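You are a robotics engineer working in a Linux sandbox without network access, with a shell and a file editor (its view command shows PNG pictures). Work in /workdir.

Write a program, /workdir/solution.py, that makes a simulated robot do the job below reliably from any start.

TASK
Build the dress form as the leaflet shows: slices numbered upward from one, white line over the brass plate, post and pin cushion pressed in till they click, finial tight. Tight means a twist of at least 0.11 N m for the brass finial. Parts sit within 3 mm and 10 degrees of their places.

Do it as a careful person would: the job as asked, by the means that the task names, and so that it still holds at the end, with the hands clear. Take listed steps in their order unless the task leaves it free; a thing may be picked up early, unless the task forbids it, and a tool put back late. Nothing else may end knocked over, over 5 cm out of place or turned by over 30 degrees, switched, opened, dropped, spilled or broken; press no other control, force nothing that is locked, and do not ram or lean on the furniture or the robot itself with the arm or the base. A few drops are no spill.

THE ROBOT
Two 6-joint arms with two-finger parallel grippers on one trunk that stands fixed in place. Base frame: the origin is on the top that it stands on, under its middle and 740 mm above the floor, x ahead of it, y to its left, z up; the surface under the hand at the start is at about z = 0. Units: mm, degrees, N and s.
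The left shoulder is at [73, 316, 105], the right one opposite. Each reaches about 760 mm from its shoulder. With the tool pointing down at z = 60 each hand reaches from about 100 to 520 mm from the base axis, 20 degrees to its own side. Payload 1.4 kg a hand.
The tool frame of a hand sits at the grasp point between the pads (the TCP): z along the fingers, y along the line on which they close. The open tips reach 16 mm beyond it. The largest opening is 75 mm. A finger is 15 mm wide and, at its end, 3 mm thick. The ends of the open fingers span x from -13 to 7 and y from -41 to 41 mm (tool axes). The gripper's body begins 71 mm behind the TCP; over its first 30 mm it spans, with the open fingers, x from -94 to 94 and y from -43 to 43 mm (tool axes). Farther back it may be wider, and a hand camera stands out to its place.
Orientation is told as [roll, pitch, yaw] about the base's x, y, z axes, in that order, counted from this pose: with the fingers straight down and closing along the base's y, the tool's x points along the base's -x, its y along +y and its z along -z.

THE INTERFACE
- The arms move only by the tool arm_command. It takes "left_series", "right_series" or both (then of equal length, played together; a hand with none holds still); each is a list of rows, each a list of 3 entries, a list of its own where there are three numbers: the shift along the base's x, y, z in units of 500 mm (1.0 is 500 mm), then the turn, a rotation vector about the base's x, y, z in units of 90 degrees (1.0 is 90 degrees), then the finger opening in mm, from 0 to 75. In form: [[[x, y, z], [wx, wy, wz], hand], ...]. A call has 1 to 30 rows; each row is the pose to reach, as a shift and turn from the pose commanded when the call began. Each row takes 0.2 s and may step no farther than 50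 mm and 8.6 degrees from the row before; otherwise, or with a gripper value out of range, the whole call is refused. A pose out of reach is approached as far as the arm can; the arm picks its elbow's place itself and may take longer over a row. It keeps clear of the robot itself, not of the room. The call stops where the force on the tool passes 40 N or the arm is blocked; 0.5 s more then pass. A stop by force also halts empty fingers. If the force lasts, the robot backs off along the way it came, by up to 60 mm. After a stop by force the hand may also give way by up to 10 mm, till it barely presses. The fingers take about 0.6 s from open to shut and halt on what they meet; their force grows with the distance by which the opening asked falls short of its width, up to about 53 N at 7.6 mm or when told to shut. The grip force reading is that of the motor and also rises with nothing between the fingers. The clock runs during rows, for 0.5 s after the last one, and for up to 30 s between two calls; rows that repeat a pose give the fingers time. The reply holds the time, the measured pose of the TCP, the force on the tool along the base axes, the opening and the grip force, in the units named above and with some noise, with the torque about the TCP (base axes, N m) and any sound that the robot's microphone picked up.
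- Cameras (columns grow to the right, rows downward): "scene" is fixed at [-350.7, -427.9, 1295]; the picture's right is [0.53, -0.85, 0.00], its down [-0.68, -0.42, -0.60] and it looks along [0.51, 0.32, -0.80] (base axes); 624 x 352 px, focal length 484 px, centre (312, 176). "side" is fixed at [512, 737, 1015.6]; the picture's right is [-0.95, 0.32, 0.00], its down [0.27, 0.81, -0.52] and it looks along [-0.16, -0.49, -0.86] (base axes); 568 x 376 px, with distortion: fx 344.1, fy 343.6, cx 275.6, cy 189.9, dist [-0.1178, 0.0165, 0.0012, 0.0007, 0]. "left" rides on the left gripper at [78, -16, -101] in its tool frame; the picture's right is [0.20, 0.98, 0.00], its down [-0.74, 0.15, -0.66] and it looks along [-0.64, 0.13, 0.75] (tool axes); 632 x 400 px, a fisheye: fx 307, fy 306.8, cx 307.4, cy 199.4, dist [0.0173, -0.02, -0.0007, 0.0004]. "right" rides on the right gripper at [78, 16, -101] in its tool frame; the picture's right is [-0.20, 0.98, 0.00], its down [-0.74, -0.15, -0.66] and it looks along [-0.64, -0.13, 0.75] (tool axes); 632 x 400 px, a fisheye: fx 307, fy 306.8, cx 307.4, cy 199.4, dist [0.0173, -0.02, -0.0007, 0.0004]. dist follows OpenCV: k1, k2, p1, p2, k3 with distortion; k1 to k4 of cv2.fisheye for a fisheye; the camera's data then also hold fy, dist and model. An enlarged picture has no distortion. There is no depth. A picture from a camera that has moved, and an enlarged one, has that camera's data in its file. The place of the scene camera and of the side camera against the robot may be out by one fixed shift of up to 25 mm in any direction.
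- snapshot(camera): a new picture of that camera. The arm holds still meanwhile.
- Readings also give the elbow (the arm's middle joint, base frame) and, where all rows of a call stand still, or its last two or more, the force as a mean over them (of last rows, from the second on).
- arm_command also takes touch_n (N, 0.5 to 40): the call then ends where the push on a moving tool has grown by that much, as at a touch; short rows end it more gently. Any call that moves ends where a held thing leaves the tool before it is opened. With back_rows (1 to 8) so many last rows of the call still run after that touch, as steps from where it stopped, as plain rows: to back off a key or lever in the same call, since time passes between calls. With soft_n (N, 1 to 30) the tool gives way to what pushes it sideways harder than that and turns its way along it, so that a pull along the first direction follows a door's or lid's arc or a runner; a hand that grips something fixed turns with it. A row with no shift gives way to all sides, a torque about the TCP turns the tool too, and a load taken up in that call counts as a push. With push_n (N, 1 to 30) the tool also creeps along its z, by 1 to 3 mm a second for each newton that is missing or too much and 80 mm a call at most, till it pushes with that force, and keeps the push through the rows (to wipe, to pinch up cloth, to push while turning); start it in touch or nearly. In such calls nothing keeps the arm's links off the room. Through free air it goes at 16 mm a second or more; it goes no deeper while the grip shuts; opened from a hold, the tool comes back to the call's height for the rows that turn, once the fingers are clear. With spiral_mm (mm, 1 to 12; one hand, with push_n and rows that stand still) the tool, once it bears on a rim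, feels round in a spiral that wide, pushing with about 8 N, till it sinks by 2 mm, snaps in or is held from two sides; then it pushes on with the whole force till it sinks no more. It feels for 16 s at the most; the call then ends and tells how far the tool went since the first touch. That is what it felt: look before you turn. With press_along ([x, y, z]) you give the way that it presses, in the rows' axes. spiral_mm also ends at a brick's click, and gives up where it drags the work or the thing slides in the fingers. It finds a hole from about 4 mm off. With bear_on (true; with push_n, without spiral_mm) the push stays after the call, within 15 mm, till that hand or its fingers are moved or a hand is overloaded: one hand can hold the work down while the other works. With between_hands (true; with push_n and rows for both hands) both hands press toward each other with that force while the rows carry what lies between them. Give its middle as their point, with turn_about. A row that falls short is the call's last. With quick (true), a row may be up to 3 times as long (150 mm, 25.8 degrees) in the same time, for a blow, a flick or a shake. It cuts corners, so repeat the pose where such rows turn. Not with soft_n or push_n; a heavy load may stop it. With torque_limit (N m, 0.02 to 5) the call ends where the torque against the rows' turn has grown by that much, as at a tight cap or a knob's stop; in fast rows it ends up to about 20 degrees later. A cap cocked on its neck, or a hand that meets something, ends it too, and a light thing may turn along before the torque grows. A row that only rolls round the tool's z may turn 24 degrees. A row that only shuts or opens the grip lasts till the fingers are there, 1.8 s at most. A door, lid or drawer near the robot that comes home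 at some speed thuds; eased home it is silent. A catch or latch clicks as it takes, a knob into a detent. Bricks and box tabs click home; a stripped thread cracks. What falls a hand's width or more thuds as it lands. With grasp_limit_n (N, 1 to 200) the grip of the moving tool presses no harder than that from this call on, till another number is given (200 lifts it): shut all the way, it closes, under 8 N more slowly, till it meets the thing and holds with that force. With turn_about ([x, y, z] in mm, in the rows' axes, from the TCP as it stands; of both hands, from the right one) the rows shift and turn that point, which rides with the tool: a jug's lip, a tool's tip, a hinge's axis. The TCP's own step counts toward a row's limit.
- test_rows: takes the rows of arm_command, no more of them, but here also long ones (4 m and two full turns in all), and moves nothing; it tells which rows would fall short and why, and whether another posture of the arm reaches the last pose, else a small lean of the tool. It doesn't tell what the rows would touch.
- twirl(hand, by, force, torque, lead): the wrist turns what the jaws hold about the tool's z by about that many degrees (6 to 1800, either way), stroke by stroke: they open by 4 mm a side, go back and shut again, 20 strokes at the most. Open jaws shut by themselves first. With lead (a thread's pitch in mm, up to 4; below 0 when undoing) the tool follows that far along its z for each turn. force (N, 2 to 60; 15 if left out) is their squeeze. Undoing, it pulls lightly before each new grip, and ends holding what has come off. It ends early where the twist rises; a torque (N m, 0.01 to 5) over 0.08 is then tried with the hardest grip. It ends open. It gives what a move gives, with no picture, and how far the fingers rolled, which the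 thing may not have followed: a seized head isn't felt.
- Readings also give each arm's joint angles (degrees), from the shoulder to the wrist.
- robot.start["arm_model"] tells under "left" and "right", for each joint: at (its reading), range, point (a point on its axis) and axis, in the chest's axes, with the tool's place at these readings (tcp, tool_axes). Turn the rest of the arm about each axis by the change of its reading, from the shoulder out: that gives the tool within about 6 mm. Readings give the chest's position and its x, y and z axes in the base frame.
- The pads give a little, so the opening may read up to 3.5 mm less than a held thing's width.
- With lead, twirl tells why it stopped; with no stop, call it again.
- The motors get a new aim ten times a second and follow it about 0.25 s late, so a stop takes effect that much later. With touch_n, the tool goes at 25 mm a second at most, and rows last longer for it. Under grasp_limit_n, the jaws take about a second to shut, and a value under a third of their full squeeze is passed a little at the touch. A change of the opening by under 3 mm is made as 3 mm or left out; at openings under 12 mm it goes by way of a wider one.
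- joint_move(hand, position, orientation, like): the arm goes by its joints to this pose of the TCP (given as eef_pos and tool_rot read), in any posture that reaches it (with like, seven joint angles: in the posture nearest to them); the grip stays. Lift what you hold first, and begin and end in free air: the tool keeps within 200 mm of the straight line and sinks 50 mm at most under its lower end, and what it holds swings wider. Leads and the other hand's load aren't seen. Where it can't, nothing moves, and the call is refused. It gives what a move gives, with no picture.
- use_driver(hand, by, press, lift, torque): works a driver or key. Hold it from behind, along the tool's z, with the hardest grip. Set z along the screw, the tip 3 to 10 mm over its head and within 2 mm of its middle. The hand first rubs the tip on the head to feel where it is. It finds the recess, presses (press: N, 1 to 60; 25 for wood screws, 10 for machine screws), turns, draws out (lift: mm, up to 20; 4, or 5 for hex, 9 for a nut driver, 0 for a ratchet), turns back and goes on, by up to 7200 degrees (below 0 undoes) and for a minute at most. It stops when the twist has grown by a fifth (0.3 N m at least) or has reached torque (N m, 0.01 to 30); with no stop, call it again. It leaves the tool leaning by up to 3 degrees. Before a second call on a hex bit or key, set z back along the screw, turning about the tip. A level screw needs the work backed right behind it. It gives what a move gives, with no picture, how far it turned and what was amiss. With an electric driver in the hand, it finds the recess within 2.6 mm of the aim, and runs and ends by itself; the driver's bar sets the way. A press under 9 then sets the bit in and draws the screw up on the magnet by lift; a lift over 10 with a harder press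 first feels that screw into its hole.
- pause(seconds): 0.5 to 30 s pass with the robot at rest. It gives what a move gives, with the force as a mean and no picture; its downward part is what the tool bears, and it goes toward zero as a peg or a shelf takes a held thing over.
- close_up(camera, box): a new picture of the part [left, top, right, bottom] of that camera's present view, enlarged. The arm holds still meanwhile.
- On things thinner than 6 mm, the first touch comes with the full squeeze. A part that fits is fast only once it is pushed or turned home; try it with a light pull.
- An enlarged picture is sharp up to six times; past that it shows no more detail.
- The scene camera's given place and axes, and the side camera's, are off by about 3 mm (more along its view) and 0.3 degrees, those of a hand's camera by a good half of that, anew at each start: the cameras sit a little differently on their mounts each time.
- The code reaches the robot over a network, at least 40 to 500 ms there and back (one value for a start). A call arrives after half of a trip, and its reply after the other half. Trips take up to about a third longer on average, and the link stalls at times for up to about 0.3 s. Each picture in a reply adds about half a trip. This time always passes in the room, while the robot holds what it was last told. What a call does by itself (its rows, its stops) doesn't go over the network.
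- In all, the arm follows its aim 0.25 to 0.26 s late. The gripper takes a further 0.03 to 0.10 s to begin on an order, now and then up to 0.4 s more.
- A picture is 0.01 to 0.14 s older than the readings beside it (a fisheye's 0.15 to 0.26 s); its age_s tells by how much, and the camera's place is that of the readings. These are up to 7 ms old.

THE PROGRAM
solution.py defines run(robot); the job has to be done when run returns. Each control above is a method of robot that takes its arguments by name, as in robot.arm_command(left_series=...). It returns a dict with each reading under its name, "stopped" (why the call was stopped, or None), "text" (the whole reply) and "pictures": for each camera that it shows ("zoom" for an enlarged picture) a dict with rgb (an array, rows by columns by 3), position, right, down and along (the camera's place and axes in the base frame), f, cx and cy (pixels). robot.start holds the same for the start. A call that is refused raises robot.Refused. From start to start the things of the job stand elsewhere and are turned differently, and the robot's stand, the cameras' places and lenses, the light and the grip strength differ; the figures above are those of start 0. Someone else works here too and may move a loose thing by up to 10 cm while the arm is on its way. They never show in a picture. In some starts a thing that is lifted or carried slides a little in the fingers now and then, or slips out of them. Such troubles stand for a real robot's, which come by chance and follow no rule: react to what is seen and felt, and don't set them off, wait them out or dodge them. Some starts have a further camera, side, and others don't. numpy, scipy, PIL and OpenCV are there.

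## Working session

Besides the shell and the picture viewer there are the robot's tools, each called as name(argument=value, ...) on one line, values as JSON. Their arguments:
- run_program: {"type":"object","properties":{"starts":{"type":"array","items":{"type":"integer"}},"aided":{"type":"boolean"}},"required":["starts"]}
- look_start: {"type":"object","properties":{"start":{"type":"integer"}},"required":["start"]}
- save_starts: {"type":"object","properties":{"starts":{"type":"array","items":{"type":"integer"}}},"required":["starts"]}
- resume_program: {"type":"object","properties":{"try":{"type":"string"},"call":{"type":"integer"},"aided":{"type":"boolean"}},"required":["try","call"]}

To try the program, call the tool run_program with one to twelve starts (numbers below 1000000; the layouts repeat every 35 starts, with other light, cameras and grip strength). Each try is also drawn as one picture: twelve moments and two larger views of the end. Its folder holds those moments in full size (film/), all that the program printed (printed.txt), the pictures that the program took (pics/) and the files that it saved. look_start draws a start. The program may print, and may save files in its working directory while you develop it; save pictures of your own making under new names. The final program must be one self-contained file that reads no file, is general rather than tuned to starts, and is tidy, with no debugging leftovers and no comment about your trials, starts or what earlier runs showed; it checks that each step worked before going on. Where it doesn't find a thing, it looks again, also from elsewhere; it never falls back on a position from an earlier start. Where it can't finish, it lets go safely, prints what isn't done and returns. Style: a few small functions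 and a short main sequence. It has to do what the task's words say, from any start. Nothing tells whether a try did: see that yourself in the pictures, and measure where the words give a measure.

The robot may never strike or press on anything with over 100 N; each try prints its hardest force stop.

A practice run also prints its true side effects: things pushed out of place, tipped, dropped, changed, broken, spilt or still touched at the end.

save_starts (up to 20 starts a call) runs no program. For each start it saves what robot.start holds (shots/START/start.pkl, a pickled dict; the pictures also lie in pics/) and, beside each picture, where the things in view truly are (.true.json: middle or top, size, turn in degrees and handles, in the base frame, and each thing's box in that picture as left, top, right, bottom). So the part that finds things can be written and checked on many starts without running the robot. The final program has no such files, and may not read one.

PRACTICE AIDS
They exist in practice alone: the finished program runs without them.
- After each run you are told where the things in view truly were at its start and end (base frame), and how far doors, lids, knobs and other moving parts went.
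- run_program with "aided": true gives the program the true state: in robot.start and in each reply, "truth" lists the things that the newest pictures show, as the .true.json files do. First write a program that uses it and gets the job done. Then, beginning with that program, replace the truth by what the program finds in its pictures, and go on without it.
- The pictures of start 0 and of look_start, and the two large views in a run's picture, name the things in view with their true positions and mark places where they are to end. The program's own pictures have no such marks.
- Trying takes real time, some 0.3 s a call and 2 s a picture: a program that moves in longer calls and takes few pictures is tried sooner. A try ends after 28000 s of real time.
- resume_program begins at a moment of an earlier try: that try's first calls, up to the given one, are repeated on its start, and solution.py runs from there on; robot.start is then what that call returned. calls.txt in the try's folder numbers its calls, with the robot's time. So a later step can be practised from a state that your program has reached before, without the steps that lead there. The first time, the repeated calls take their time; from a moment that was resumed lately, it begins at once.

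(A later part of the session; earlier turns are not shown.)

```bash
cd /workdir && cat src/a_geom.py src/b_pic.py src/c_arm.py
```

```text
"""Builds the dress form with the two arms and their hand cameras.

Lengths are in mm, angles in degrees, poses are 4 x 4 matrices in the base frame.
"""
import contextlib
import copy
import itertools
from dataclasses import dataclass, field

import cv2
import numpy as np
from scipy import ndimage
from scipy.linalg import block_diag
from scipy.spatial.transform import Rotation

UP = np.array([0.0, 0.0, 1.0])
DOWN = np.diag([-1.0, 1.0, -1.0])


class Failed(Exception):
    """A step did not work."""


class Missing(Exception):
    """A part is not to be found."""


# ---------------------------------------------------------------- geometry

def rot(vector):
    return Rotation.from_rotvec(np.array(vector, float), degrees=True).as_matrix()


def rotvec(matrix):
    return Rotation.from_matrix(matrix[..., :3, :3]).as_rotvec(degrees=True)


def frame(axes=np.eye(3), at=(0, 0, 0)):
    axes, at = np.asarray(axes, float), np.asarray(at, float)
    pose = np.zeros(np.broadcast_shapes(axes.shape[:-2], at.shape[:-1]) + (4, 4))
    pose[..., :3, :3], pose[..., :3, 3], pose[..., 3, 3] = axes, at, 1
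    return pose


def inv(pose):
    return np.linalg.inv(pose)


def apply(pose, points):
    return np.asarray(points, float) @ np.swapaxes(pose[..., :3, :3], -1, -2) + (
        pose[..., None, :3, 3] if pose.ndim > 2 else pose[:3, 3])


def shifted(pose, by):
    return frame(at=by) @ pose


def turned(pose, vector, about):
    return frame(rot(vector), about) @ frame(at=-np.asarray(about, float)) @ pose


def norm(v):
    return np.linalg.norm(v, axis=-1)


def unit(v):
    return v / (norm(v)[..., None] + 1e-12)


def wrap(angle, period=360):
    return (angle + period / 2) % period - period / 2


def heading(v):
    return np.degrees(np.arctan2(v[..., 1], v[..., 0]))


def toward(angle):
    a = np.radians(angle)
    return np.stack([np.cos(a), np.sin(a), 0 * a], -1)


def lean(pose):
    return np.degrees(np.arccos(np.clip(pose[2, 2], -1, 1)))


def apart(a, b):
    """Distance and angle between poses."""
    cosine = ((a[..., :3, :3] * b[..., :3, :3]).sum((-1, -2)) - 1) / 2
    return norm(a[..., :3, 3] - b[..., :3, 3]), np.degrees(np.arccos(np.clip(cosine, -1, 1)))


def flat(at, yaw=0.0):
    return frame(rot(UP * yaw), at)


def tool(at, azimuth, tilt=0.0, spin=0.0):
    """Hand pose whose fingers lean from straight down toward the azimuth; the camera trails them."""
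    return frame(rot(UP * azimuth) @ rot(np.multiply(tilt, [0, -1, 0])) @ rot(UP * spin) @ DOWN, at)


def between(a, b, step=20.0, turn=6.0):
    """Poses along the straight way from a (left out) to b."""
    distance, angle = apart(a, b)
    count = int(max(distance / step, angle / turn)) + 1
    part = np.arange(1, count + 1)[:, None] / count
    return frame(rot(part * rotvec(b @ inv(a))) @ a[:3, :3], a[:3, 3] + part * (b[:3, 3] - a[:3, 3]))


def filled(corners, step):
    """Points spread over a box-like solid given by its 2 x 2 x 2 corners."""
    grid = np.array(corners, float)
    for axis in range(3):
        low, high = np.take(grid, [0], axis), np.take(grid, [1], axis)
        count = int(norm(high - low).max() / step) + 2
        grid = np.concatenate([low + (high - low) * t for t in np.linspace(0, 1, count)], axis)
    skin = np.ones(grid.shape[:3], bool)
    skin[1:-1, 1:-1, 1:-1] = False
    return grid[skin]


def box(xs, ys, zs):
    return np.array([[[(x, y, z) for z in zs] for y in ys] for x in xs], float)


# ---------------------------------------------------------------- the arm's build

SHOULDER = np.array([20.0, 0.0, 105.0])
UPPER_ARM, FOREARM, FOREARM_BEND, WRIST_LINK = 264.0, 252.2, 13.76, 74.0
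WRIST_TO_TCP = np.array([44.0, 0.0, 166.3])
JOINT_LOW = np.array([-140.0, -88, 16, -88, -88, -118])
JOINT_HIGH = np.array([140.0, 118, 175, 88, 88, 118])
JOINT_STIFFNESS = np.radians([80.0, 80, 80, 10, 10, 10])
JOINT_LAG = np.array([0.15, 0.27, 0.1, 0.3, 0.22, 0.25])
FINGER_SECTIONS = [(16, -9, 7, 3), (6, -14, 7, 5), (-20, -36, 8, 12), (-48, -66, 10, 19),
                   (-62, -94, 11, 23), (-78, -94, 11, 23)]


def links(q, foot):
    """Shoulder, elbow, forearm end, wrist and tool pose for joint angles q."""
    q = np.asarray(q, float)
    swing = frame(rot(q[..., :1] * UP), foot)

    def pitched(angle):
        return frame(rot(angle[..., None] * [0, 1, 0]))

    shoulder = swing @ frame(at=SHOULDER) @ pitched(q[..., 1])
    elbow = shoulder @ frame(at=UP * UPPER_ARM) @ pitched(q[..., 2] - FOREARM_BEND)
    end = elbow @ frame(at=UP * FOREARM) @ pitched(q[..., 3] + FOREARM_BEND - 180)
    wrist = end @ frame(at=-UP * WRIST_LINK) @ frame(rot(q[..., 4:5] * [1, 0, 0]))
    hand = wrist @ frame(rot(q[..., 5:6] * UP) @ DOWN) @ frame(at=WRIST_TO_TCP)
    return shoulder, elbow, end, wrist, hand


def solve_joints(pose, foot):
    """Joint angles for a tool pose; nan where it is out of reach."""
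    wrist = pose[..., :3, 3] - pose[..., :3, :3] @ WRIST_TO_TCP - foot
    yaw = heading(wrist)
    m = rot(-yaw[..., None] * UP) @ pose[..., :3, :3] @ DOWN
    pitch = np.arctan2(m[..., 0, 2], m[..., 2, 2])
    out = norm(wrist[..., :2]) + WRIST_LINK * np.sin(pitch) - SHOULDER[0]
    high = wrist[..., 2] + WRIST_LINK * np.cos(pitch) - SHOULDER[2]
    cosine = (out ** 2 + high ** 2 - UPPER_ARM ** 2 - FOREARM ** 2) / (2 * UPPER_ARM * FOREARM)
    bend = np.arccos(np.where(np.abs(cosine) <= 1, cosine, np.nan))
    lift = np.arctan2(out, high) - np.arctan2(FOREARM * np.sin(bend), UPPER_ARM + FOREARM * np.cos(bend))
    bend = bend + np.radians(FOREARM_BEND)
    rest = [lift, bend, np.pi + pitch - lift - bend, np.arcsin(np.clip(-m[..., 1, 2], -1, 1)),
            np.arctan2(m[..., 1, 0], m[..., 1, 1])]
    return np.stack([yaw, *np.degrees(rest)], -1)


def leeway(q):
    """How far each joint is from its ends; toward the stretched elbow, that counts by the reach that is left."""
    left = np.minimum(q - JOINT_LOW, JOINT_HIGH - q)
    left[..., 2] = np.minimum(left[..., 2], (q[..., 2] - FOREARM_BEND) ** 2 / 160 - 1.1)
    return left


def finger_solids(gap):
    """Convex pieces of both fingers, in the tool frame."""
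    return [np.array([[[(x, side * (gap / 2 + y), z) for y in (0, thick)] for x in (back, front)]
                      for z, back, front, thick in pair])
            for side in (-1, 1) for pair in zip(FINGER_SECTIONS, FINGER_SECTIONS[1:])]


PALM = box((-94, 12), (-45, 45), (-95, -71))
MOTOR = box((-85, -12), (-31, 31), (-195, -95))


# ---------------------------------------------------------------- pictures

class Picture:
    """A picture of a hand camera with its lens and its calibrated pose."""

    def __init__(self, data, hand, joints, mount, gap):
        self.rgb = np.asarray(data["rgb"])
        self.hand, self.joints, self.gap = hand, joints, gap
        self.centre = np.array([data["cx"], data["cy"]]) - 0.5
        self.focal = np.array([data["f"], data.get("fy", data["f"])])
        self.lens = data["dist"] if data.get("model") == "fisheye" else None
        axes = Rotation.from_matrix(np.transpose([data["right"], data["down"], data["along"]]))
        self.read_pose = frame(axes.as_matrix(), data["position"])
        self.pose, self.mount = self.read_pose, mount
        self._free, self._smoothed = None, {}

    @property
    def eye(self):
        return self.pose[:3, 3]

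    def bend(self, angle):
        return 1 + np.polyval([*self.lens[::-1], 0], angle ** 2)

    def pixels(self, local):
        if self.lens is None:
            plane = local[..., :2] / np.maximum(local[..., 2:], 1e-3)
        else:
            angle = np.minimum(np.arctan2(norm(local[..., :2]), local[..., 2]), 1.5)
            plane = unit(local[..., :2]) * (angle * self.bend(angle))[..., None]
        return np.clip(plane * self.focal + self.centre, -9000, 9000)

    def project(self, points):
        return self.pixels(apply(inv(self.pose), points))

    def rays(self, pixels):
        """Directions in the camera's own axes."""
        plane = (np.asarray(pixels, float) - self.centre) / self.focal
        if self.lens is None:
            return unit(np.concatenate([plane, np.ones_like(plane[..., :1])], -1))
        angle = radius = norm(plane)
        for _ in range(6):
            angle = radius / self.bend(angle)
        return np.concatenate([unit(plane) * np.sin(angle)[..., None], np.cos(angle)[..., None]], -1)

    def cover(self, solids, margin=1.5):
        """Mask of the pixels within a margin (mm) of convex solids, each given by points on it."""
        mask = np.zeros(self.rgb.shape[:2], np.uint8)
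        distance = max([norm(solid - self.eye).mean() for solid in solids[:1]] + [100])
        for solid in solids:
            cv2.fillConvexPoly(mask, cv2.convexHull(self.project(solid).astype(np.int32)), 1)
        return cv2.distanceTransform(1 - mask, cv2.DIST_L2, 3) <= margin * self.focal[0] / distance

    @property
    def free(self):
        """Mask of the pixels that show neither the gripper nor the lens's rim."""
        if self._free is None:
            hand = self.pose @ inv(self.mount)
            self._free = ~self.cover([apply(hand, filled(solid, 15)) for solid in finger_solids(self.gap) + [PALM + 5 * UP]])
            if self.lens is not None:
                grid = np.indices(self._free.shape)[::-1].transpose(1, 2, 0)
                self._free &= norm(grid - self.centre) < self.focal[0]
            self._free[[0, 1, -2, -1]] = self._free[:, [0, 1, -2, -1]] = False
        return self._free

    def without(self, solids, margin=1.5):
        """A copy in which these solids hide what is behind them."""
        other = copy.copy(self)
        other._free = self.free & ~self.cover(solids, margin)
        return other

    def shows(self, pixels):
        height, width = self.free.shape
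        u, v = np.moveaxis(np.rint(pixels).astype(int), -1, 0)
        return self.free[np.clip(v, 0, height - 1), np.clip(u, 0, width - 1)]

    def colours(self, pixels, image=None):
        """Colours at an array of pixels."""
        image = self.rgb if image is None else image
        where = np.asarray(pixels, np.float32)
        rows = where if where.ndim == 3 else where.reshape(-1, 1, 2)
        found = cv2.remap(image, rows, None, cv2.INTER_LINEAR, borderMode=cv2.BORDER_REPLICATE)
        return found.reshape(where.shape[:-1] + image.shape[2:]).astype(np.float32)

    def smoothed(self, pixels):
        """The picture on a logarithmic scale, blurred for sampling it in steps of so many pixels."""
        level = int(np.clip(round(np.log2(pixels)), 0, 4))
        if level not in self._smoothed:
            self._smoothed[level] = np.log(cv2.GaussianBlur(self.rgb.astype(np.float32), None, 0.6 * 2 ** level) + 25)
        return self._smoothed[level]

    def lines(self, pixels):
        """Edges, widened to about so many pixels, as the cosine and sine of twice their direction."""
        level = int(np.clip(round(np.log2(pixels)), 0, 4))
        if -level - 1 not in self._smoothed:
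            image = self.smoothed(2 ** level / 2)
            across, down = (cv2.Sobel(image, cv2.CV_32F, *order, scale=max(1, 2 ** level / 2) / 4) for order in ((1, 0), (0, 1)))
            power = (across ** 2 + down ** 2).sum(2)
            field = np.dstack([(down ** 2 - across ** 2).sum(2), -2 * (across * down).sum(2)])
            field /= (0.5 * power + cv2.GaussianBlur(power, None, 1.5 * 2 ** level) + 0.06 ** 2)[..., None]
            self._smoothed[-level - 1] = cv2.GaussianBlur(field, None, 0.6 * 2 ** level)
        return self._smoothed[-level - 1] * self.free[..., None]


# ---------------------------------------------------------------- one arm

OFFSET, SAG, MOUNT_TURN, MOUNT_SHIFT, FOOT_SHIFT = slice(0, 6), 6, slice(7, 10), slice(10, 13), slice(13, 16)
ERROR_SPREAD = np.array([1.5, 1.5, 1.5, 4, 4, 4, 0.3, 0.2, 0.2, 0.2, 1.5, 1.5, 2.0, 6, 4, 4])


class Arm:
    """One arm: its readings, its calibration and its elementary moves.

    Poses going in and out are true poses; the calibration turns them into readings and back.
    """

    def __init__(self, robot, name):
        self.robot, self.name, self.reply = robot, name, robot.start
        self.foot = np.array([*robot.start["arm_model"][name]["point"][0][:2], 0.0])
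        self.side = np.sign(self.foot[1])
        self.errors, self.stand = np.zeros(len(ERROR_SPREAD)), frame()
        self.aim, self.lead, self.gap, self.load, self.held = self.joints, np.zeros(6), 75.0, None, None
        self.fisheye = Picture(robot.start["pictures"][name], name, None, None, self.gap)
        self.given_mount = self.fisheye.mount = inv(self.reading) @ self.fisheye.read_pose
        self.sounds = ""

    def value(self, key):
        return np.array(self.reply[f"{self.name}_{key}"], float)

    @property
    def reading(self):
        axes = Rotation.from_euler("xyz", self.value("tool_rot"), degrees=True).as_matrix()
        return frame(axes @ DOWN, self.value("eef_pos"))

    @property
    def empty(self):
        return self.value("finger_gap") < 3

    @property
    def clicked(self):
        return "snap" in self.sounds or "click" in self.sounds

    def read_joints(self, reading):
        return solve_joints(reading, self.foot)

    @property
    def joints(self):
        yaw, lift, _, bend, pitch, swing, spin = self.value("joint angles")
        q = self.read_joints(self.reading)
        told = np.array([-self.side * yaw, lift, bend, pitch, self.side * (swing - 90), self.side * spin])
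        return q if np.abs(q - told).max() < 1 else told

    def slack(self, q, errors=None):
        """True joint angles less the read ones."""
        errors = self.errors if errors is None else errors
        reach = np.sin(np.radians(q[..., 1])) + 0.6 * np.sin(np.radians(q[..., 1] + q[..., 2] - FOREARM_BEND))
        return errors[OFFSET] + errors[SAG] * reach[..., None] * np.eye(6)[1]

    def true_pose(self, q, errors=None):
        errors = self.errors if errors is None else errors
        return self.stand @ links(q + self.slack(q, errors), self.foot + errors[FOOT_SHIFT])[-1]

    def mount(self, errors=None):
        errors = self.errors if errors is None else errors
        return self.given_mount @ frame(rot(errors[MOUNT_TURN]), errors[MOUNT_SHIFT])

    @property
    def pose(self):
        return self.true_pose(self.joints)

    def joints_for(self, pose, margin=2.0):
        """Joint readings at which the tool truly has this pose; nan where there are none."""
        q = solve_joints(inv(self.stand) @ pose, self.foot + self.errors[FOOT_SHIFT])
        q = q - self.slack(q)
        inside = leeway(q).min(-1) > margin
        return np.where(inside[..., None], q, np.nan)

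    def reaches(self, poses, margin=2.0):
        return bool(np.isfinite(self.joints_for(np.asarray(poses), margin)).all())

    def play(self, joints, rest=0, **options):
        """Commands a series of joint readings, as far as there are any. Returns why it was stopped, or None.

        Each joint is told to go a little farther, by as much as its friction holds it back.
        """
        within = np.logical_and.accumulate(np.isfinite(joints).all(1))
        series = [self.aim + self.lead]
        for q in joints[within]:
            self.aim, self.lead = q, np.clip(self.lead + 4 * (q - self.aim), -JOINT_LAG, JOINT_LAG)
            series.append(self.aim + self.lead)
        stopped = self.command(links(series + series[-1:] * rest, self.foot)[-1], **options)
        if stopped:
            self.aim, self.lead = self.joints, np.zeros(6)
        if self.load and self.gap == 0 and (self.empty or "left the tool" in str(stopped)):
            raise Failed(f"the {self.load.name} slipped out of the fingers")
        return stopped or (None if within.all() else "out of reach")

    def command(self, readings, **options):
        """Moves the tool from the first of these poses through the others."""
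        readings = [readings[0]] + [pose for a, b in zip(readings, readings[1:]) for pose in between(a, b, 48, 8.3)]
        while len(readings) > 1:
            origin, size = readings[0], 1
            while size < min(30, len(readings) - 1) and apart(readings[size + 1], origin)[1] < 150:
                size += 1
            rows = [[((pose[:3, 3] - origin[:3, 3]) / 500).tolist(),
                     (rotvec(pose @ inv(origin)) / 90).tolist(), float(self.gap)] for pose in readings[1:size + 1]]
            self.reply, readings = self.robot.arm_command(**{f"{self.name}_series": rows}, **options), readings[size:]
            self.sounds += " ".join(line for line in self.reply["text"].splitlines() if line.startswith("heard"))
            if self.reply["stopped"] or "out of reach" in self.reply["text"]:
                return self.reply["stopped"] or "out of reach"
        return None

    @property
    def goal(self):
        """The true pose that was last commanded."""
        return self.true_pose(self.aim)

    def reckon(self):
        """Counts further moves from where the arm is, not from where it was told to be."""
        self.aim = self.joints

    def follow(self, poses, rest=0, **options):
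        return self.play(self.joints_for(np.array(poses), margin=-1), rest, **options)

    def line(self, pose, step=15.0, rest=0, **options):
        """Moves straight to a pose."""
        return self.follow(between(self.goal, pose, step), rest, **options)

    def settle(self, pose, within=0.7, tries=6):
        """Comes to rest at a nearby pose in free air; the last bit is made up by halves, as the joints jitter."""
        for _ in range(tries):
            distance, angle = apart(self.pose, pose)
            if distance < within and angle < within:
                break
            self.reckon()
            if distance < 3.5 and self.reaches(pose, -1):
                self.aim = (self.aim + self.joints_for(pose, -1)) / 2
            self.line(pose, rest=1)
        self.reckon()

    def grip(self, gap, force=200):
        self.gap = gap
        self.play(self.aim[None], rest=1, grasp_limit_n=force)
        return float(self.value("finger_gap"))

    def press(self, origin, force):
        """Sets the soft joints off from a posture so that the tool pushes down with a force and nothing else."""
        slopes = (links(origin + 0.01 * np.eye(6), self.foot)[-1][:, 2, 3] - links(origin, self.foot)[-1][2, 3]) / 0.01
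        goal = origin - force * slopes * np.degrees(1e-3) / JOINT_STIFFNESS
        return self.play(joint_steps(self.aim, goal, 1.0), rest=1)

    def place_camera(self, picture):
        read = links(picture.joints, self.foot)[-1]
        picture.pose = self.true_pose(picture.joints) @ self.mount() @ inv(read @ self.given_mount) @ picture.read_pose
        picture.mount = inv(self.true_pose(picture.joints)) @ picture.pose
        return picture

    def picture(self, data):
        return self.place_camera(Picture(data, self.name, self.joints, None, float(self.value("finger_gap"))))

    def snapshot(self):
        return self.picture(self.robot.snapshot(camera=self.name)["pictures"][self.name])

    def close_up(self, point, radius):
        """An enlarged picture of what lies within a radius of a point."""
        local = apply(inv(self.pose @ self.mount()), point)
        height, width = self.fisheye.rgb.shape[:2]
        half = np.clip(self.fisheye.focal[0] * radius / norm(local), 53, 150)
        u, v = np.clip(self.fisheye.pixels(local), half, [width - half, height - half])
        corners = [int(u - half), int(v - half), int(u + half), int(v + half)]
        return self.picture(self.robot.close_up(camera=self.name, box=corners)["pictures"]["zoom"])

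    def hand_solids(self, gap):
        """The hand's convex pieces, in the tool frame."""
        camera = apply(self.mount(), box((-12, 12), (-12, 12), (-24, 0)))
        stalk = np.array([box((-20, -10), (-5, 5), (-140, -130))[0], (camera[:, :, 0] + camera.mean((0, 1, 2))) / 2])
        return finger_solids(gap) + [PALM, MOTOR, camera, stalk]

    def hand_points(self, gap):
        """Points on the hand, in the tool frame."""
        return np.concatenate([filled(solid, 15 if solid is MOTOR else 9) for solid in self.hand_solids(gap)])

    def body(self, q, hand):
        """Points on the arm and on the hand for rows of joint readings, and whether the hand spares its own arm."""
        shoulder, elbow, end, _, pose = self.stand @ links(q + self.slack(q), self.foot + self.errors[FOOT_SHIFT])
        hand = apply(pose, hand)
        beside = apply(inv(shoulder), hand)
        beside[..., 2] -= np.clip(beside[..., 2], 0, UPPER_ARM)
        post = hand - self.foot - UP * np.clip(hand[..., 2:], 0, SHOULDER[2])
        points = [apply(shoulder, UPPER_POINTS), apply(elbow, FORE_POINTS), apply(end, WRIST_POINTS), hand]
        return np.concatenate(points, -2), np.minimum(norm(beside), norm(post)).min(-1) > 55

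    @property
    def points(self):
        return self.body(self.joints[None], self.hand_points(75.0))[0][0]

    @property
    def hulls(self):
        return [apply(self.pose, filled(solid, 20)) for solid in self.hand_solids(float(self.value("finger_gap")))]


UPPER_POINTS = filled(box((-32, 32), (-32, 32), (90, 300)), 22)
FORE_POINTS = filled(box((-55, 45), (-32, 32), (0, 280)), 22)
WRIST_POINTS = filled(box((-30, 85), (-32, 32), (-105, 0)), 22)


# ---------------------------------------------------------------- free space

class Ground:
    """Heights of everything on the table, on a grid; the arms keep above it."""

    CELL, CORNER, SHAPE = 2.0, np.array([-120.0, -900.0]), (480, 1050)
    PLACES = np.moveaxis(np.indices(SHAPE), 0, -1) * CELL + CORNER

    def __init__(self, heights=None):
        self.heights = np.zeros(self.SHAPE, np.float32) if heights is None else heights.astype(np.float32)

    @classmethod
    def cells(cls, points):
        index = np.rint((np.asarray(points)[..., :2] - cls.CORNER) / cls.CELL).astype(int)
        return np.clip(index[..., 0], 0, cls.SHAPE[0] - 1), np.clip(index[..., 1], 0, cls.SHAPE[1] - 1)

    @classmethod
    def distances(cls, mask):
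        """The distance from the nearest cell of a mask, in the place of heights."""
        return cls(cv2.distanceTransform((~mask).astype(np.uint8), cv2.DIST_L2, 5) * cls.CELL)

    def at(self, points):
        return self.heights[self.cells(points)]

    def with_solid(self, points):
        """The ground with the outline of these points raised to the highest of them."""
        heights, mask = self.heights.copy(), np.zeros(self.SHAPE, np.uint8)
        cv2.fillConvexPoly(mask, cv2.convexHull(np.stack(self.cells(points)[::-1], -1).astype(np.int32)), 1)
        heights[mask > 0] = np.maximum(heights[mask > 0], np.max(np.asarray(points)[:, 2]))
        return Ground(heights)

    def with_points(self, points, radius):
        heights = np.zeros(self.SHAPE, np.float32)
        np.maximum.at(heights, self.cells(points), points[:, 2])
        return Ground(np.maximum(self.heights, Ground(heights).grown(radius).heights))

    def grown(self, radius, how=cv2.MORPH_DILATE):
        size = 2 * int(round(radius / self.CELL)) + 1
        return Ground(cv2.morphologyEx(self.heights, how, cv2.getStructuringElement(cv2.MORPH_ELLIPSE, (size, size))))

    def opened(self, radius):
        return self.grown(radius, cv2.MORPH_OPEN)

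    @property
    def surface(self):
        return np.dstack([self.PLACES, self.heights])


class Room:
    """Tells how far an arm stays from the floor it may graze and from the things it has to avoid."""

    MARGINS = np.array([1.5, 4, 8, 14, 22])

    def __init__(self, arm, floor, things):
        self.arm, self.floor = arm, floor
        grown = np.array([things.grown(margin).heights for margin in self.MARGINS])
        self.tops = np.where(grown > 0, grown + self.MARGINS[:, None, None], -99).astype(np.float32)

    def margins(self, q, hand):
        """Room above the floor and around things, for rows of joint readings; negative where there is none."""
        points, spared = self.arm.body(q, hand)
        rows, columns = Ground.cells(points)
        free = (points[..., 2] > self.tops[:, rows, columns]).all(-1) & spared
        return (points[..., 2] - self.floor.heights[rows, columns]).min(-1), np.where(free.T, self.MARGINS, -1).max(-1)

    def margin(self, poses, gap, spare=2.0):
        """Room around things for poses of the hand; negative where a pose is barred."""
        q = self.arm.joints_for(np.reshape(poses, (-1, 4, 4)), spare)
        result, hand = np.full(len(q), -1.0), self.arm.hand_points(gap)
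        inside = np.flatnonzero(np.isfinite(q[:, 0]))
        for part in np.split(inside, range(100, len(inside), 100)) if len(inside) else []:
            above, around = self.margins(q[part], hand)
            result[part] = np.where(above > -3, around, -1)
        return result.reshape(np.shape(poses)[:-2])


def joint_steps(a, b, size):
    count = int(np.max(np.abs(b - a) * [1.5, 1.3, 1.2, 0.8, 0.7, 0.6]) / size) + 1
    return a + (b - a) * np.arange(1, count + 1)[:, None] / count


def find_path(start, goal, is_free, rng):
    """Waypoints in joint space between two free postures, by two trees that grow together; or None."""
    def passes(a, b):
        return is_free(joint_steps(a, b, 2.0)).all()

    low = np.minimum(np.minimum(start, goal) - 10, [start[0] - 20, -70, 50, 20, -30, -60])
    high = np.maximum(np.maximum(start, goal) + 10, [start[0] + 20, 30, 150, 84, 30, 60])
    low, high = np.maximum(low, JOINT_LOW + 3), np.minimum(high, JOINT_HIGH - 3)
    trees = [[[start]], [[goal]]]
    path = [start, goal] if passes(start, goal) else None
    for turn in range(1500):
        if path:
            break
        grow, meet = trees[turn % 2], trees[1 - turn % 2]
        wish = rng.uniform(low, high)
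        branch = min(grow, key=lambda way: norm(way[-1] - wish))
        step = branch[-1] + (wish - branch[-1]) * min(1, rng.uniform(10, 60) / norm(wish - branch[-1]))
        if passes(branch[-1], step):
            grow.append(branch + [step])
            other = min(meet, key=lambda way: norm(way[-1] - step))
            if passes(step, other[-1]):
                path = (grow[-1] + other[::-1])[::-1 if turn % 2 else 1]
    for _ in range(30 if path and len(path) > 2 else 0):
        fine = [start] + [q for a, b in zip(path, path[1:]) for q in joint_steps(a, b, 12.0)]
        i, j = sorted(rng.choice(len(fine), 2, replace=False))
        if passes(fine[i], fine[j]):
            path = fine[:i + 1] + fine[j:]
    return path


def row_steps(path, foot):
    """Cuts a joint path into evenly long rows that the arm accepts."""
    fine = np.concatenate([path[:1]] + [joint_steps(a, b, 0.4) for a, b in zip(path, path[1:])])
    poses = links(fine, foot)[-1]
    distance, angle = apart(poses[1:], poses[:-1])
    progress = np.concatenate([[0], np.cumsum(np.maximum(distance / 36, angle / 6.8))])
    count = int(progress[-1]) + 1
    marks = np.concatenate([[0.4], np.arange(1, count), [count - 0.4, count]]) * progress[-1] / count
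    return fine[np.minimum(np.searchsorted(progress, marks), len(fine) - 1)]


def travel(room, goal):
    """Moves the room's arm, with what it holds, through free air to a pose."""
    arm = room.arm
    ends = np.array([arm.joints, arm.joints_for(goal)])
    if not np.isfinite(ends).all():
        raise Failed(f"a pose is out of the {arm.name} arm's reach")
    hand, places = arm.hand_points(max(arm.gap, float(arm.value("finger_gap")))), arm.true_pose(ends)
    hand = np.concatenate([hand, apply(arm.held, arm.load.solid)]) if arm.load else hand

    def clearance(q):
        above, around = room.margins(q, hand)
        return np.minimum(above / 2, around)

    at_ends = clearance(ends)
    if at_ends[1] < 0:
        raise Failed(f"no room for the {arm.name} arm")

    def is_free(q):
        distance, angle = apart(arm.true_pose(q)[:, None], places)
        needed = (at_ends - [slack, 3] + (distance + 2 * angle) / 6).min(1)
        return clearance(q) >= np.minimum(needed, most)

    for most, slack in ((22, 3), (8, 3), (4, 8), (4, 20)):
        path = find_path(*ends, is_free, np.random.default_rng(0))
        if path:
            arm.reckon()
            stopped = arm.play(row_steps(np.array(path), arm.foot), rest=2)
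            if stopped:
                raise Failed(f"the {arm.name} arm was stopped on its way: {stopped}")
            return
    raise Failed(f"no free way for the {arm.name} arm")
```

```bash
cd /workdir && cat src/g_bench.py src/h_view.py src/i_handle.py
```

```text
# ---------------------------------------------------------------- the table

class Bench:
    """What is known of the table: its floor, what stands on it for good, the kit and the arms."""

    def __init__(self, robot):
        self.arms = [Arm(robot, "left"), Arm(robot, "right")]
        self.base, self.parts = base_plate(), kit()
        self.cushion, self.post, self.finial = self.parts[0], self.parts[1], self.parts[-1]
        self.centre = self.wood = self.sheet = None
        self.pictures, self.rng = [], np.random.default_rng(0)
        self.floor = Ground()
        self.fixed = Ground(40 + 2 * np.maximum(0, Ground.PLACES[..., 0] - 480))

    def other(self, arm):
        return self.arms[arm is self.arms[0]]

    def nearest(self, point):
        return min(self.arms, key=lambda arm: norm(point - arm.foot))

    @property
    def builder(self):
        return self.nearest(self.base.pose[:3, 3])

    def footing(self):
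        """The floor with the base's plate."""
        return self.floor if self.base.pose is None else self.floor.with_solid(self.base.points)

    def stand(self):
        """Heights of the robot's own stand and of the fixed things."""
        ground = self.fixed.with_points(np.array([[0, 0, 900.0]]), 38).with_points(np.array([[0, 0, 130.0]]), 62)
        for arm in self.arms:
            ground = ground.with_points(np.array([arm.foot + UP * 110]), 40)
            ground = ground.with_solid(arm.foot + box((-52, 52), (-117, 117), (0, 26)).reshape(-1, 3))
        return ground

    def things(self, *without):
        """The same with the base and the parts that are not in a hand."""
        ground = self.stand()
        if self.base.pose is not None and self.base not in without:
            ground = ground.with_solid(apply(self.base.pose, box((-16, 16), (-16, 16), (0, SOCKET)).reshape(-1, 3)))
        for part in self.parts:
            if part.pose is not None and part not in without and all(part is not arm.load for arm in self.arms):
                ground = ground.with_solid(part.points)
        return ground

    def room(self, arm, *without, alone=False, built=False):
        """The free space for an arm; alone leaves the other arm out, built counts the finished form in."""
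        other, ground = self.other(arm), self.things(*without)
        if built:
            ground = ground.with_solid(oval(POST + 20, 42) + self.base.pose[:3, 3])
        if not alone:
            ground = ground.with_points(other.points, 16)
        return Room(arm, self.footing(), ground)

    def move(self, arm, pose):
        """Takes an arm to a pose; the other one makes way where it has to."""
        other = self.other(arm)
        if not other.load and self.room(arm).margin(pose, arm.gap) < self.room(arm, alone=True).margin(pose, arm.gap):
            self.park(other)
        try:
            travel(self.room(arm), pose)
        except Failed as failure:
            if other.load or "stopped" in str(failure):
                raise
            self.park(other)
            travel(self.room(arm), pose)

    def park(self, arm):
        """Folds an arm back, toward its own side as far as there is room."""
        poses = np.array([tool(arm.foot + 150 * toward(arm.side * a) + UP * 190, arm.side * a, 25) for a in (15, 0, -15, 30, -30)])
        pose = poses[self.room(arm, alone=True).margin(poses, arm.gap).argmax()]
        if apart(arm.pose, pose)[0] > 15:
            travel(self.room(arm), pose)

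    def set_base(self, pose):
        self.base.pose = pose
        for part in self.parts:
            if part.mounted:
                part.pose = pose @ part.seat


# ---------------------------------------------------------------- looking

def viewpoint(bench, arm, points, dislike):
    """Brings an arm's camera to where it sees some points; dislike rates the way from their middle to the eye."""
    point, body = np.mean(points, 0), bench.other(arm).points
    ways = np.array(list(itertools.product(range(0, 360, 12), range(-10, 51, 10), (170, 220, 280, 350, 430), (22, 38, 52))), float)
    ahead = arm.mount()[:3, 3] + ways[:, 2:3] * rot(-ways[:, 3:] * [0, 1, 0])[..., 2]
    poses = frame(rot(ways[:, :1] * UP) @ rot(-ways[:, 1:2] * [0, 1, 0]) @ DOWN, point) @ frame(at=-ahead)
    poses = np.concatenate([arm.pose[None], poses[np.isfinite(arm.joints_for(poses)[:, 0])]])
    cameras = poses @ arm.mount()
    sights, distances = unit(cameras[:, :3, 3] - point), norm(cameras[:, :3, 3] - point)
    lines = point + (cameras[:, None, :3, 3] - point) * np.linspace(0.1, 1, 30)[:, None]
    hidden = (bench.stand().at(lines) > lines[..., 2] + 8).any(1) | (unit(body[norm(body - point) > 60][::3] - point) @ sights.T > np.cos(0.2)).any(0)
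    unseen = 1 - arm.fisheye.shows(arm.fisheye.pixels(apply(inv(cameras), np.array(points)))).mean(1)
    costs = dislike(sights, distances) + 5 * hidden + 10 * unseen + strain(arm, poses) + 0.6 * (np.arange(len(poses)) > 0)
    room = Room(arm, Ground(bench.footing().heights + 45), bench.things().with_points(body, 25))
    for best in np.array_split(np.argsort(costs), 10):
        best = best[room.margin(poses[best], 75.0) >= 14]
        if len(best):
            arm.grip(75) if arm.gap < 75 else None
            return bench.move(arm, poses[best[0]]) if best[0] else None
    raise Failed(f"no place for the {arm.name} camera")


def around(point, radius):
    """A point and six others beside, over and under it."""
    return point + radius * np.concatenate([np.zeros((1, 3)), np.eye(3), -np.eye(3)])


def free_arm(bench, point):
    """The arm nearest to a point, with the other one out of its way."""
    arm = bench.nearest(point)
    bench.park(bench.other(arm))
    return arm


def look_around(bench, point, reach=150):
    """Searches the table around a point in enlarged pictures from four sides."""
    arm, pictures = free_arm(bench, point), []

    def dislike(sights, distances):
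        alike = sum(np.exp(-norm(sights - unit(picture.eye - point)) / 0.3) for picture in pictures)
        return np.abs(distances - 330) / 100 + 4 * (1 - sights[:, 2]) + 5 * alike

    for _ in range(4):
        viewpoint(bench, arm, around(point, reach / 2) * [1, 1, 0], dislike)
        pictures.append(arm.close_up(point, reach))
        trace("around", pictures[-1], part="base", at=point)
    search = Search(bench, pictures, point, reach, 0.42)
    known = set(search.found)
    search.take_stock()
    trace("found", point.round(), **{part.name: (round(value, 2), part.middle.round()) for part, value in search.found.items() if part not in known})


def seek(bench, thing):
    """Finds a thing whose pose is unknown: where it may be, and else all over the table."""
    tiles = [bench.centre + (x, y, 0) for x in (-230, -30, 170) for y in range(-500, 501, 200)]
    start, visited = (thing.hints or [bench.centre])[0], []
    while thing.pose is None and (thing.hints or tiles):
        point = (thing.hints or tiles).pop(0 if thing.hints else np.argmin(norm(tiles - start)))
        if all(norm(point - other) > 50 for other in visited):
            visited.append(point)
            look_around(bench, point)
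    if thing.pose is None:
        raise Missing(f"the {thing.name} is nowhere to be seen")
    thing.hints = []


def examine_post(bench):
    """Measures the lying post by its two ends; where it lies high, it has two rests under it."""
    post = bench.post
    arm, ends = free_arm(bench, post.middle), apply(post.pose, np.outer([5, POST - 5], UP))
    viewpoint(bench, arm, np.concatenate([around(end, 25) for end in ends]), lambda sights, distances: distances / 200 + 4 * (1 - sights[:, 2]))
    pictures, middle = [arm.close_up(end, 50) for end in ends], flat(post.middle, heading(post.pose[:3, 2]))

    def both_ways(pose):
        return [turned(pose, UP * turn, apply(pose, UP * SHOULDER_AT / 2)) for turn in (0, 180)]

    fit = locate(*(Guess(post, pose, pictures, (12, 3, 3, 1, 1, 1), middle) for pose in both_ways(post.pose)), tries=4)
    tip = Thing("tip", post.shape[post.shape[:, 2] > SHOULDER_AT + 3], post.solid)
    scores = [locate(Guess(tip, pose, pictures, (1, 1, 1, 0.1, 0.1, 0.1), frame(at=apply(pose, UP * POST)))).score for pose in both_ways(fit.pose)]
    trace("ends", pictures[0], part="post", pose=fit.pose, score=fit.score, was=post.pose, side=pictures[1])
    trace("tip", np.round(np.multiply(scores, 100)))
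    if fit.score < 0.42 or np.ptp(scores) < 0.1:
        post.lose(post.middle)
        raise Failed("the post is not where it was")
    post.pose = both_ways(fit.pose)[np.argmax(scores)]
    for place in apply(post.pose, np.outer([50, 208], UP)):
        if place[2] - bench.floor.at(place) > 12:
            rest = box((-7, 7), (-14, 14), (-6, -5)).reshape(-1, 3)
            bench.fixed = bench.fixed.with_solid(apply(flat(place, heading(post.pose[:3, 2])), rest))


def tour(bench, views, middle=None):
    """Pictures from those views that have room and, if its middle is known, are over the work."""
    pictures = []
    for arm in bench.arms:
        for pose in view_poses(arm, views):
            if bench.room(arm, alone=True).margin(pose, arm.gap) > 0 and (middle is None or abs(pose[1, 3] - middle) < 520):
                bench.move(arm, pose)
                pictures.append(arm.snapshot())
        bench.park(arm)
    return pictures


def survey(bench):
    """Calibrates the arms, maps the table and finds the kit."""
    pictures = bench.pictures = bench.pictures + tour(bench, INNER_VIEWS + bench.rng.normal(0, 3 * bool(bench.pictures), (1, 6)))
    points = calibrate(bench.arms, pictures)
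    leaflet = points[(points[:, 2] > 50) & (points[:, 0] > 480)]
    pictures += tour(bench, OUTER_VIEWS, np.median(leaflet[:, 1]) if len(leaflet) else 0)
    map_table(bench, pictures, calibrate(bench.arms, pictures))
    search = Search(bench, pictures, bench.centre, 560, 0.34)
    search.take_stock()
    trace("stock", np.median(leaflet[:, 1]), **{thing.name: (round(value, 2), thing.middle.round(), round(lean(thing.pose))) for thing, value in search.found.items()})
    lying = [apply(part.pose, np.zeros(3)) for part in search.found if part.number and lean(part.pose) < 4]
    if len(lying) > 6:
        residue = np.array(lying) - bench.floor.at(np.array(lying))[:, None] * UP
        trace("residue", residue[:, 2].round(1))
        level(bench, pictures, residue[np.abs(residue[:, 2] - np.median(residue[:, 2])) < 4])


# ---------------------------------------------------------------- taking and leaving things

def pinch(point, azimuth, tilt, depth):
    """The hand's pose that has a point between its pads, with the fingertips at most so far below it."""
    sine, cosine = np.sin(np.radians(tilt)), max(0.1, np.cos(np.radians(tilt)))
    toward_edge = np.clip(tilt / 8, -4, 4) if depth < 8 else 0
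    beyond = np.clip((depth - (7 - abs(toward_edge)) * abs(sine)) / cosine, 2, 10)
    return tool(point, azimuth, tilt) @ frame(at=(-toward_edge, 0, beyond - 16))


def hole_pinch(part, azimuth, tilt, side):
    """The hand's pose that has one fingertip's corner in a slice's hole and the other one outside its wall."""
    outward = toward(azimuth + 90 * side)
    bottom, top = (np.max(outline @ outward) for outline in np.split(part.solid, 2))
    ahead, down, _ = HOLE * toward(2 * tilt)
    corner = outward * (HOLE + top + (bottom - top) * down / SLICE) / 2 - ahead * toward(azimuth) + UP * (SLICE - down)
    return tool(corner, azimuth, tilt) @ frame(at=(-7, 0, -16))


def hover(hand, by=60.0):
    """The hand's pose drawn up and back from a grasp."""
    return shifted(hand, by * unit(UP - hand[..., :3, 2]))


def taper(part, outward):
    """By what angle a slice's wall leans inward on the side that faces a direction."""
    bottom, top = (np.max(outward @ outline.T, -1) for outline in np.split(part.solid, 2))
    return np.degrees(np.arctan2(bottom - top, SLICE))


def wedge(part, grasp):
    """The angle by which a pinch on a slice has to rely on friction."""
    closing = grasp[..., :3, 1]
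    outward = closing * np.sign(-inv(grasp)[..., 1, 3:])
    return np.where(by_hole(part, grasp), taper(part, outward), taper(part, closing) + taper(part, -closing)) / 2


def grasps(part):
    """Poses of the hand on a part, in the part's frame."""
    if part.name == "post":
        ways = itertools.product(np.outer(range(110, 171, 15), UP), range(0, 360, 90), [*range(-100, -40, 5), *range(60, 105, 5)])
        return np.array([tool(*way) for way in ways]) @ frame(at=-12 * UP)
    if part.number:
        middle = (part.solid.min(0) + part.solid.max(0)) / 2 * [1, 0, 0]
        ways = itertools.product([middle + UP * (part.waist + up) for up in (0, 3)], range(0, 360, 90), range(-30, 55, 5))
        inner = itertools.product(range(0, 360, 90), range(25, 55, 5), (1, -1))
        found = np.array([pinch(*way, part.depth) for way in ways] + [hole_pinch(part, *way) for way in inner])
        return found[(width(part, found) < 67) & (wedge(part, found) < np.where(by_hole(part, found), 10, 14))]
    tilts = range(-30, 55, 5) if lean(part.pose) < 45 else range(-180, 180, 10)
    ways = itertools.product([UP * (part.waist + up) for up in (0, 2)], range(0, 360, 15), tilts)
    return np.array([pinch(*way, part.depth) for way in ways])


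def by_hole(part, grasp):
    return (np.abs(apply(inv(grasp), UP[None] * SLICE)[..., 0, 1]) > 8.5) & bool(part.number)


def width(part, grasp):
    beside = np.abs(apply(inv(grasp), UP[None] * SLICE)[..., 0, 1])
    return np.where(by_hole(part, grasp), 2 * (beside - HOLE), np.ptp(apply(inv(grasp), part.solid)[..., 1], axis=-1))


def opening(part, grasp):
    return float(min(75, np.max(width(part, grasp) + np.where(by_hole(part, grasp), 7, 12))))


def strain(arm, poses, beyond=9):
    """Grows as poses come near the ends of the arm's joints."""
    return np.nan_to_num((np.clip(1 - leeway(arm.joints_for(poses)) / 15, 0, 1) ** 2).sum(-1), nan=beyond)


def grasp_costs(room, part, hands, choices):
    """How awkward it is to take or leave a part with each of these poses of the hand; inf where it is barred."""
    margin = np.full(len(hands), -1.0)
    widths = np.round(width(part, choices))
    for size in np.unique(widths):
        same = widths == size
        margin[same] = room.margin(hands[same], opening(part, choices[same]))
        for by in (20, 60):
            same &= margin > 0
            if same.any():
                margin[same] = np.minimum(margin[same], room.margin(hover(hands[same], by), opening(part, choices[same])))
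    askew = np.abs(hands[:, 2, 1])
    return np.where(margin > 0, 8 / np.maximum(margin, 1) + strain(room.arm, hands) + strain(room.arm, hover(hands, 70)).clip(0, 2) + 3 * askew ** 2, np.inf)


def preference(part, choices, tilt):
    """Dislike of grasps for leaning otherwise than wished and for pinching a part away from its waist."""
    leaning = np.degrees(np.arctan2(-choices[:, 2, 0], -choices[:, 2, 2]))
    if part.name == "post":
        return np.abs(choices[:, 2, 3] + 12 * choices[:, 2, 2] - part.waist) / 20 + np.abs(np.abs(leaning) - 65) / 20
    shallow = apply(choices, [(7, 0, 16), (-7, 0, 16)])[..., 2].min(1) - part.waist + part.depth
    cost = np.abs(leaning - tilt) / 15 + np.clip(shallow, 0, 3) * (part.depth < 8) + 0.7 * (width(part, choices) > 59)
    if part.number:
        cost = np.where(by_hole(part, choices), 3 + np.abs(leaning - 42) / 10, cost) + np.maximum(wedge(part, choices), 0) ** 2 / 20
    return cost


def worn(part, choices):
    """Dislike of grasps that are like those that have already failed."""
    return sum(0.7 * (apart(choices, grasp)[1] < 12) for grasp in part.tried)


def look_at(bench, arm, part):
    """Measures a part that lies on the table before the hand."""
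    picture, was = arm.close_up(part.middle, part.radius + 12), part.pose
    if part is bench.post:
        guess = Guess(part, was, [picture], (2, 4, 0.6, 0.5, 0.5, 1), flat(part.middle, heading(was[:3, 2])))
    else:
        guess = Guess(part, was, [picture], (5, 5, 1.5, 2, 2, 5 if part.number or lean(was) > 45 else 0.1))
    fit = locate(guess)
    value = merit(bench, part, fit, [picture])
    trace("look", picture, part=part.name, pose=fit.pose, score=value, was=was)
    if value < (0.7 if part.number else 0.45):
        part.lose(part.middle)
        raise Failed(f"the {part.name} is not where it was")
    part.pose = fit.pose


def approach(arm, hand, hole):
    """Takes the open fingers from above to a grasp. Tells if they got there."""
    if hole:
        for _ in range(3):
            arm.settle(shifted(hand, 9 * UP))
            arm.line(shifted(hand, -2 * UP), step=3, rest=1)
            if abs((inv(hand) @ arm.pose)[1, 3]) < 1.8:
                break
    else:
        arm.settle(hover(hand, 20))
        arm.line(hand, step=6, rest=1)
        if apart(arm.pose, hand)[0] < 4.5:
            arm.settle(hand, within=1, tries=2)
    trace("at", arm, off=(inv(hand) @ arm.pose)[:3, 3])
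    return apart(arm.pose, hand)[0] < 4.5


def reach_for(bench, arm, part, grasp, gap):
    """Brings the hand over a part and looks at it from close by. Returns the hand's pose on the part."""
    arm.grip(gap)
    bench.move(arm, hover(part.pose @ grasp))
    arm.settle(hover(part.pose @ grasp), within=2)
    look_at(bench, arm, part)
    part.tried.append(grasp)
    return part.pose @ grasp


def take(bench, arm, part, grasp):
    """Grasps a part and lifts it."""
    hand = reach_for(bench, arm, part, grasp, opening(part, grasp))
    force = 200 if part in (bench.cushion, bench.post, bench.finial) else 20 if by_hole(part, grasp) else 30
    if not (approach(arm, hand, by_hole(part, grasp)) and -6 < arm.grip(0, force) - width(part, grasp) < 3):
        arm.grip(opening(part, grasp))
        arm.line(hover(hand), rest=1)
        raise Failed(f"the fingers missed the {part.name}")
    trace("gripped", arm, want=width(part, grasp))
    arm.load, arm.held = part, inv(arm.pose) @ part.pose
    arm.held[1, 3] = inv(grasp)[1, 3]
    arm.line(hover(hand), rest=1)
    check_held(arm)


def held_guess(arm, pictures):
    spread = (2.5, 0.7, 2.5, 1.5, 3, 1.5) if arm.load.name != "post" else (4, 0.5, 4, 0.7, 2, 0.7)
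    return Guess(arm.load, arm.pose @ arm.held, pictures, spread, arm.pose @ frame(at=UP * 10))


def check_held(arm, picture=None):
    """Measures how the hand holds its load."""
    part, hand = arm.load, arm.pose
    picture = picture or arm.close_up(hand[:3, 3], min(part.radius + 8, 60))
    sideways = (0, 10, -10) if part.number else (0,)
    fit = locate_widely(held_guess(arm, [picture]), itertools.product(sideways, range(-30, 31, 10), sideways), (5, 2, 5, 5, 5, 5))
    trace("held", picture, part=part.name, pose=fit.pose, score=fit.score, was=hand @ arm.held)
    if fit.score < 0.35 or arm.empty:
        raise Failed(f"the {part.name} is not in the fingers as it should be")
    arm.held = inv(hand) @ fit.pose


def release(arm):
    """Opens the fingers and draws the hand back from what it held."""
    part, hand = arm.load, arm.pose
    part.pose, arm.load = hand @ arm.held, None
    arm.grip(opening(part, inv(arm.held)))
    arm.reckon()
    arm.line(hover(hand), step=10, rest=1)


def put(bench, arm, pose):
    """Sets the load down on the table."""
    part = arm.load
    bench.move(arm, hover(pose @ inv(arm.held)))
    with contextlib.suppress(Failed):
        check_held(arm)
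    hand = pose @ inv(arm.held)
    arm.settle(hover(hand, 15), within=1.5)
    arm.line(shifted(hand, -1.5 * UP), step=4, rest=1)
    trace("put", arm, off=(inv(hand) @ arm.pose)[:3, 3])
    release(arm)
    part.pose = pose
    look_at(bench, arm, part)


def berths(bench, part):
    """Poses in which a part may be left on a level, free place, and how much each is disliked."""
    floor, centre = bench.floor, bench.base.pose[:3, 3]
    steps = cv2.morphologyEx(floor.heights, cv2.MORPH_GRADIENT, np.ones((3, 3))) > 2
    level, room = Ground.distances(steps), Ground.distances(bench.things(part).with_solid(oval(1, SWEEP) + centre).heights > 0)
    spots, found = floor.surface[105::10, ::10].reshape(-1, 3), []
    spots = spots[(room.at(spots) > 20) & (norm(spots - bench.builder.foot) < 620)]
    for rest, yaw in itertools.product(set(part.rests) - {180}, range(0, 360, 20)):
        stance = grounded(part, frame(rot(UP * yaw) @ rot([0, rest, 0])) @ frame(at=-UP * part.height / 2), Ground())
        points = spots[:, None] + apply(stance, part.solid)
        around = room.at(points).min(1)
        good = (level.at(points).min(1) > 6) & (around > 12)
        found.append((shifted(stance, spots[good]), 40 / np.minimum(around[good], 80) + 2 * bool(rest)))
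    poses, dislike = map(np.concatenate, zip(*found))
    dislike += np.abs(norm(poses[:, :3, 3] - bench.builder.foot) - 340) / 150 + norm(poses[:, :3, 3] - part.middle) / 600
    return poses, dislike


def easiest(arm, part, poses, choices, costs):
    """For each pose of a part, the grasp that suits the arm best on a bare floor: its cost and its index."""
    hands = poses[:, None] @ choices
    corners = np.reshape(arm.hand_solids(30)[-4:], (-1, 3))
    lowest = (hands[..., 2, :3] @ corners.T).min(-1) + hands[..., 2, 3]
    fits = (lowest > apply(poses, part.solid)[..., 2].min(1)[:, None]) & (np.abs(hands[..., 2, 1]) < 0.2)
    total = np.full(fits.shape, np.inf)
    total[fits] = strain(arm, hands[fits], np.inf)
    return (total + costs).min(1), (total + costs).argmin(1)


def picks(bench, arm, part, built=False):
    """The easiest grasps by which an arm can take a part, and their costs."""
    choices, room = grasps(part), bench.room(arm, part, alone=True, built=built)
    costs = grasp_costs(room, part, part.pose @ choices, choices) + preference(part, choices, 15) + worn(part, choices)
    best = np.argsort(costs)[:min(40, np.isfinite(costs).sum())]
    return choices[best], costs[best]


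def restage(bench, part, wanted, wishes, built=False):
    """Moves a part to where the building arm can take it by a wanted grasp, or at least toward there."""
    builder, plans = bench.builder, []
    poses, dislike = berths(bench, part)
    dislike += bench.rng.uniform(0, 0.5, len(poses))
    for arm in bench.arms:
        choices, costs = picks(bench, arm, part, built=False)
        if not len(choices):
            continue
        spins = flat(np.zeros(3), np.add.outer([90, 270], -heading(choices[:, :3, 1])).reshape(-1, 1) * (not part.number))
        choices, costs = np.concatenate([choices] * 2), np.tile(costs, 2)
        near = np.argsort(dislike + np.clip(norm(poses[:, :3, 3] - arm.foot) - 520, 0, None) / 20)[:3000]
        leave, way = easiest(arm, part, poses[near], spins @ choices, costs)
        after, aim = easiest(builder, part, poses[near], wanted, wishes)
        best = np.argsort(dislike[near] + leave + np.minimum(after, 30))[:300]
        ends, way, aim = poses[near[best]] @ spins[way[best]], way[best], aim[best]
        after = wishes[aim] + grasp_costs(bench.room(builder, part, alone=True, built=built), part, poses[near[best]] @ wanted[aim], wanted[aim])
        total = dislike[near[best]] + costs[way] + np.minimum(after, 30)
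        total += grasp_costs(bench.room(arm, part, alone=True), part, ends @ choices[way], choices[way])
        plans.append((total.min(), arm, choices[way[total.argmin()]], ends[total.argmin()]))
    cost, arm, grasp, pose = min(plans, key=lambda plan: plan[0], default=[np.inf] * 4)
    if np.isinf(cost):
        return drag(bench, part)
    trace("restage", arm, part=part.name, to=pose[:3, 3], cost=cost)
    take(bench, arm, part, grasp)
    put(bench, arm, pose)
    part.tried.pop()


def drag_plans(bench, arm, part):
    """Ways to drag a part into the open with the shut fingertips in its hole or behind its top: cost, arm, grasp and shift."""
    upright = lean(part.pose) < 45
    bored = upright and part not in (bench.cushion, bench.finial)
    top = apply(part.pose, UP * part.height) if upright else np.array([*part.middle[:2], part.points[:, 2].max()])
    ways = np.array(list(itertools.product(range(0, 360, 10), range(30, 63, 4), (-55, -30, 0, 30, 55) if bored else (-90, 90))), float)
    hands = tool(top - 3 * UP + 14 * (not bored) * toward(ways[:, 0]), *np.split(ways, 3, 1)) @ frame(at=(-7 * bored, 0, -16))
    room = bench.room(arm, part, alone=True)
    margin = room.margin([hands, hover(hands, 20), hover(hands)], 0).min(0)
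    costs = 8 / margin + 2 * strain(arm, hands) + ways[:, 1] / 10 + np.abs(ways[:, 2]) / 40 + worn(part, inv(part.pose) @ hands)
    shifts = np.concatenate([length * toward(np.arange(0.0, 360, 10)) for length in (40, 70, 100)])
    track = part.points + shifts[:, None, None] * np.linspace(0, 1, 8)[:, None, None]
    floor, around = bench.footing().at(track), Ground.distances(bench.things(part).heights > 0).at(track).min(2)
    gains = np.abs(norm(part.middle + shifts - arm.foot) - 380) / 15 + 40 / (5 + around[:, -1]) + np.ptp(floor[:, -1], axis=1) / 4
    passable = (np.diff(floor.mean(2)).max(1) < 0.3) & (around.min(1) >= np.minimum(around[:, 0], 6))
    plans = []
    for i in sorted(np.flatnonzero(margin > 0), key=lambda i: costs[i])[:40]:
        astray = np.abs(wrap(heading(-shifts) - ways[i, 0])) / (90 if bored else 30)
        for k in sorted(np.flatnonzero(passable & (astray < 1)), key=lambda k: gains[k] + 3 * astray[k] ** 2)[:4]:
            way = shifted(hands[i], np.outer(np.linspace(0.2, 1, 5), shifts[k]))
            if room.margin([*way, hover(way[-1])], 0).min() > 0:
                plans.append((costs[i] + gains[k] + 3 * astray[k] ** 2, arm, inv(part.pose) @ hands[i], shifts[k]))
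    return plans


def drag(bench, part):
    """Drags a part that cannot be taken as it lies to a better place."""
    plans = [plan for arm in bench.arms for plan in drag_plans(bench, arm, part)]
    if not plans:
        raise Failed(f"no way to grasp the {part.name}")
    cost, arm, grasp, shift = min(plans, key=lambda plan: plan[0])
    trace("restage", arm, part=part.name + " dragged", to=shift, cost=cost, tilt=lean(part.pose @ grasp @ np.diag([1, -1, -1, 1])), askew=100 * (part.pose @ grasp)[2, 1])
    hand = reach_for(bench, arm, part, grasp, 0)
    arm.settle(shifted(hand, 12 * UP), within=1)
    arm.line(shifted(hand, -6 * UP), step=4, rest=1)
    trace("hooked", arm, off=(arm.pose - hand)[:3, 3])
    arm.line(shifted(hand, shift - 6 * UP), step=5, rest=1)
    trace("dragged", arm, off=(arm.pose - hand)[:3, 3])
    arm.line(shifted(hand, shift + 15 * UP), step=5)
    arm.line(hover(shifted(hand, shift)), rest=1)
    part.lose(part.middle + shift / 2)
    seek(bench, part)
```

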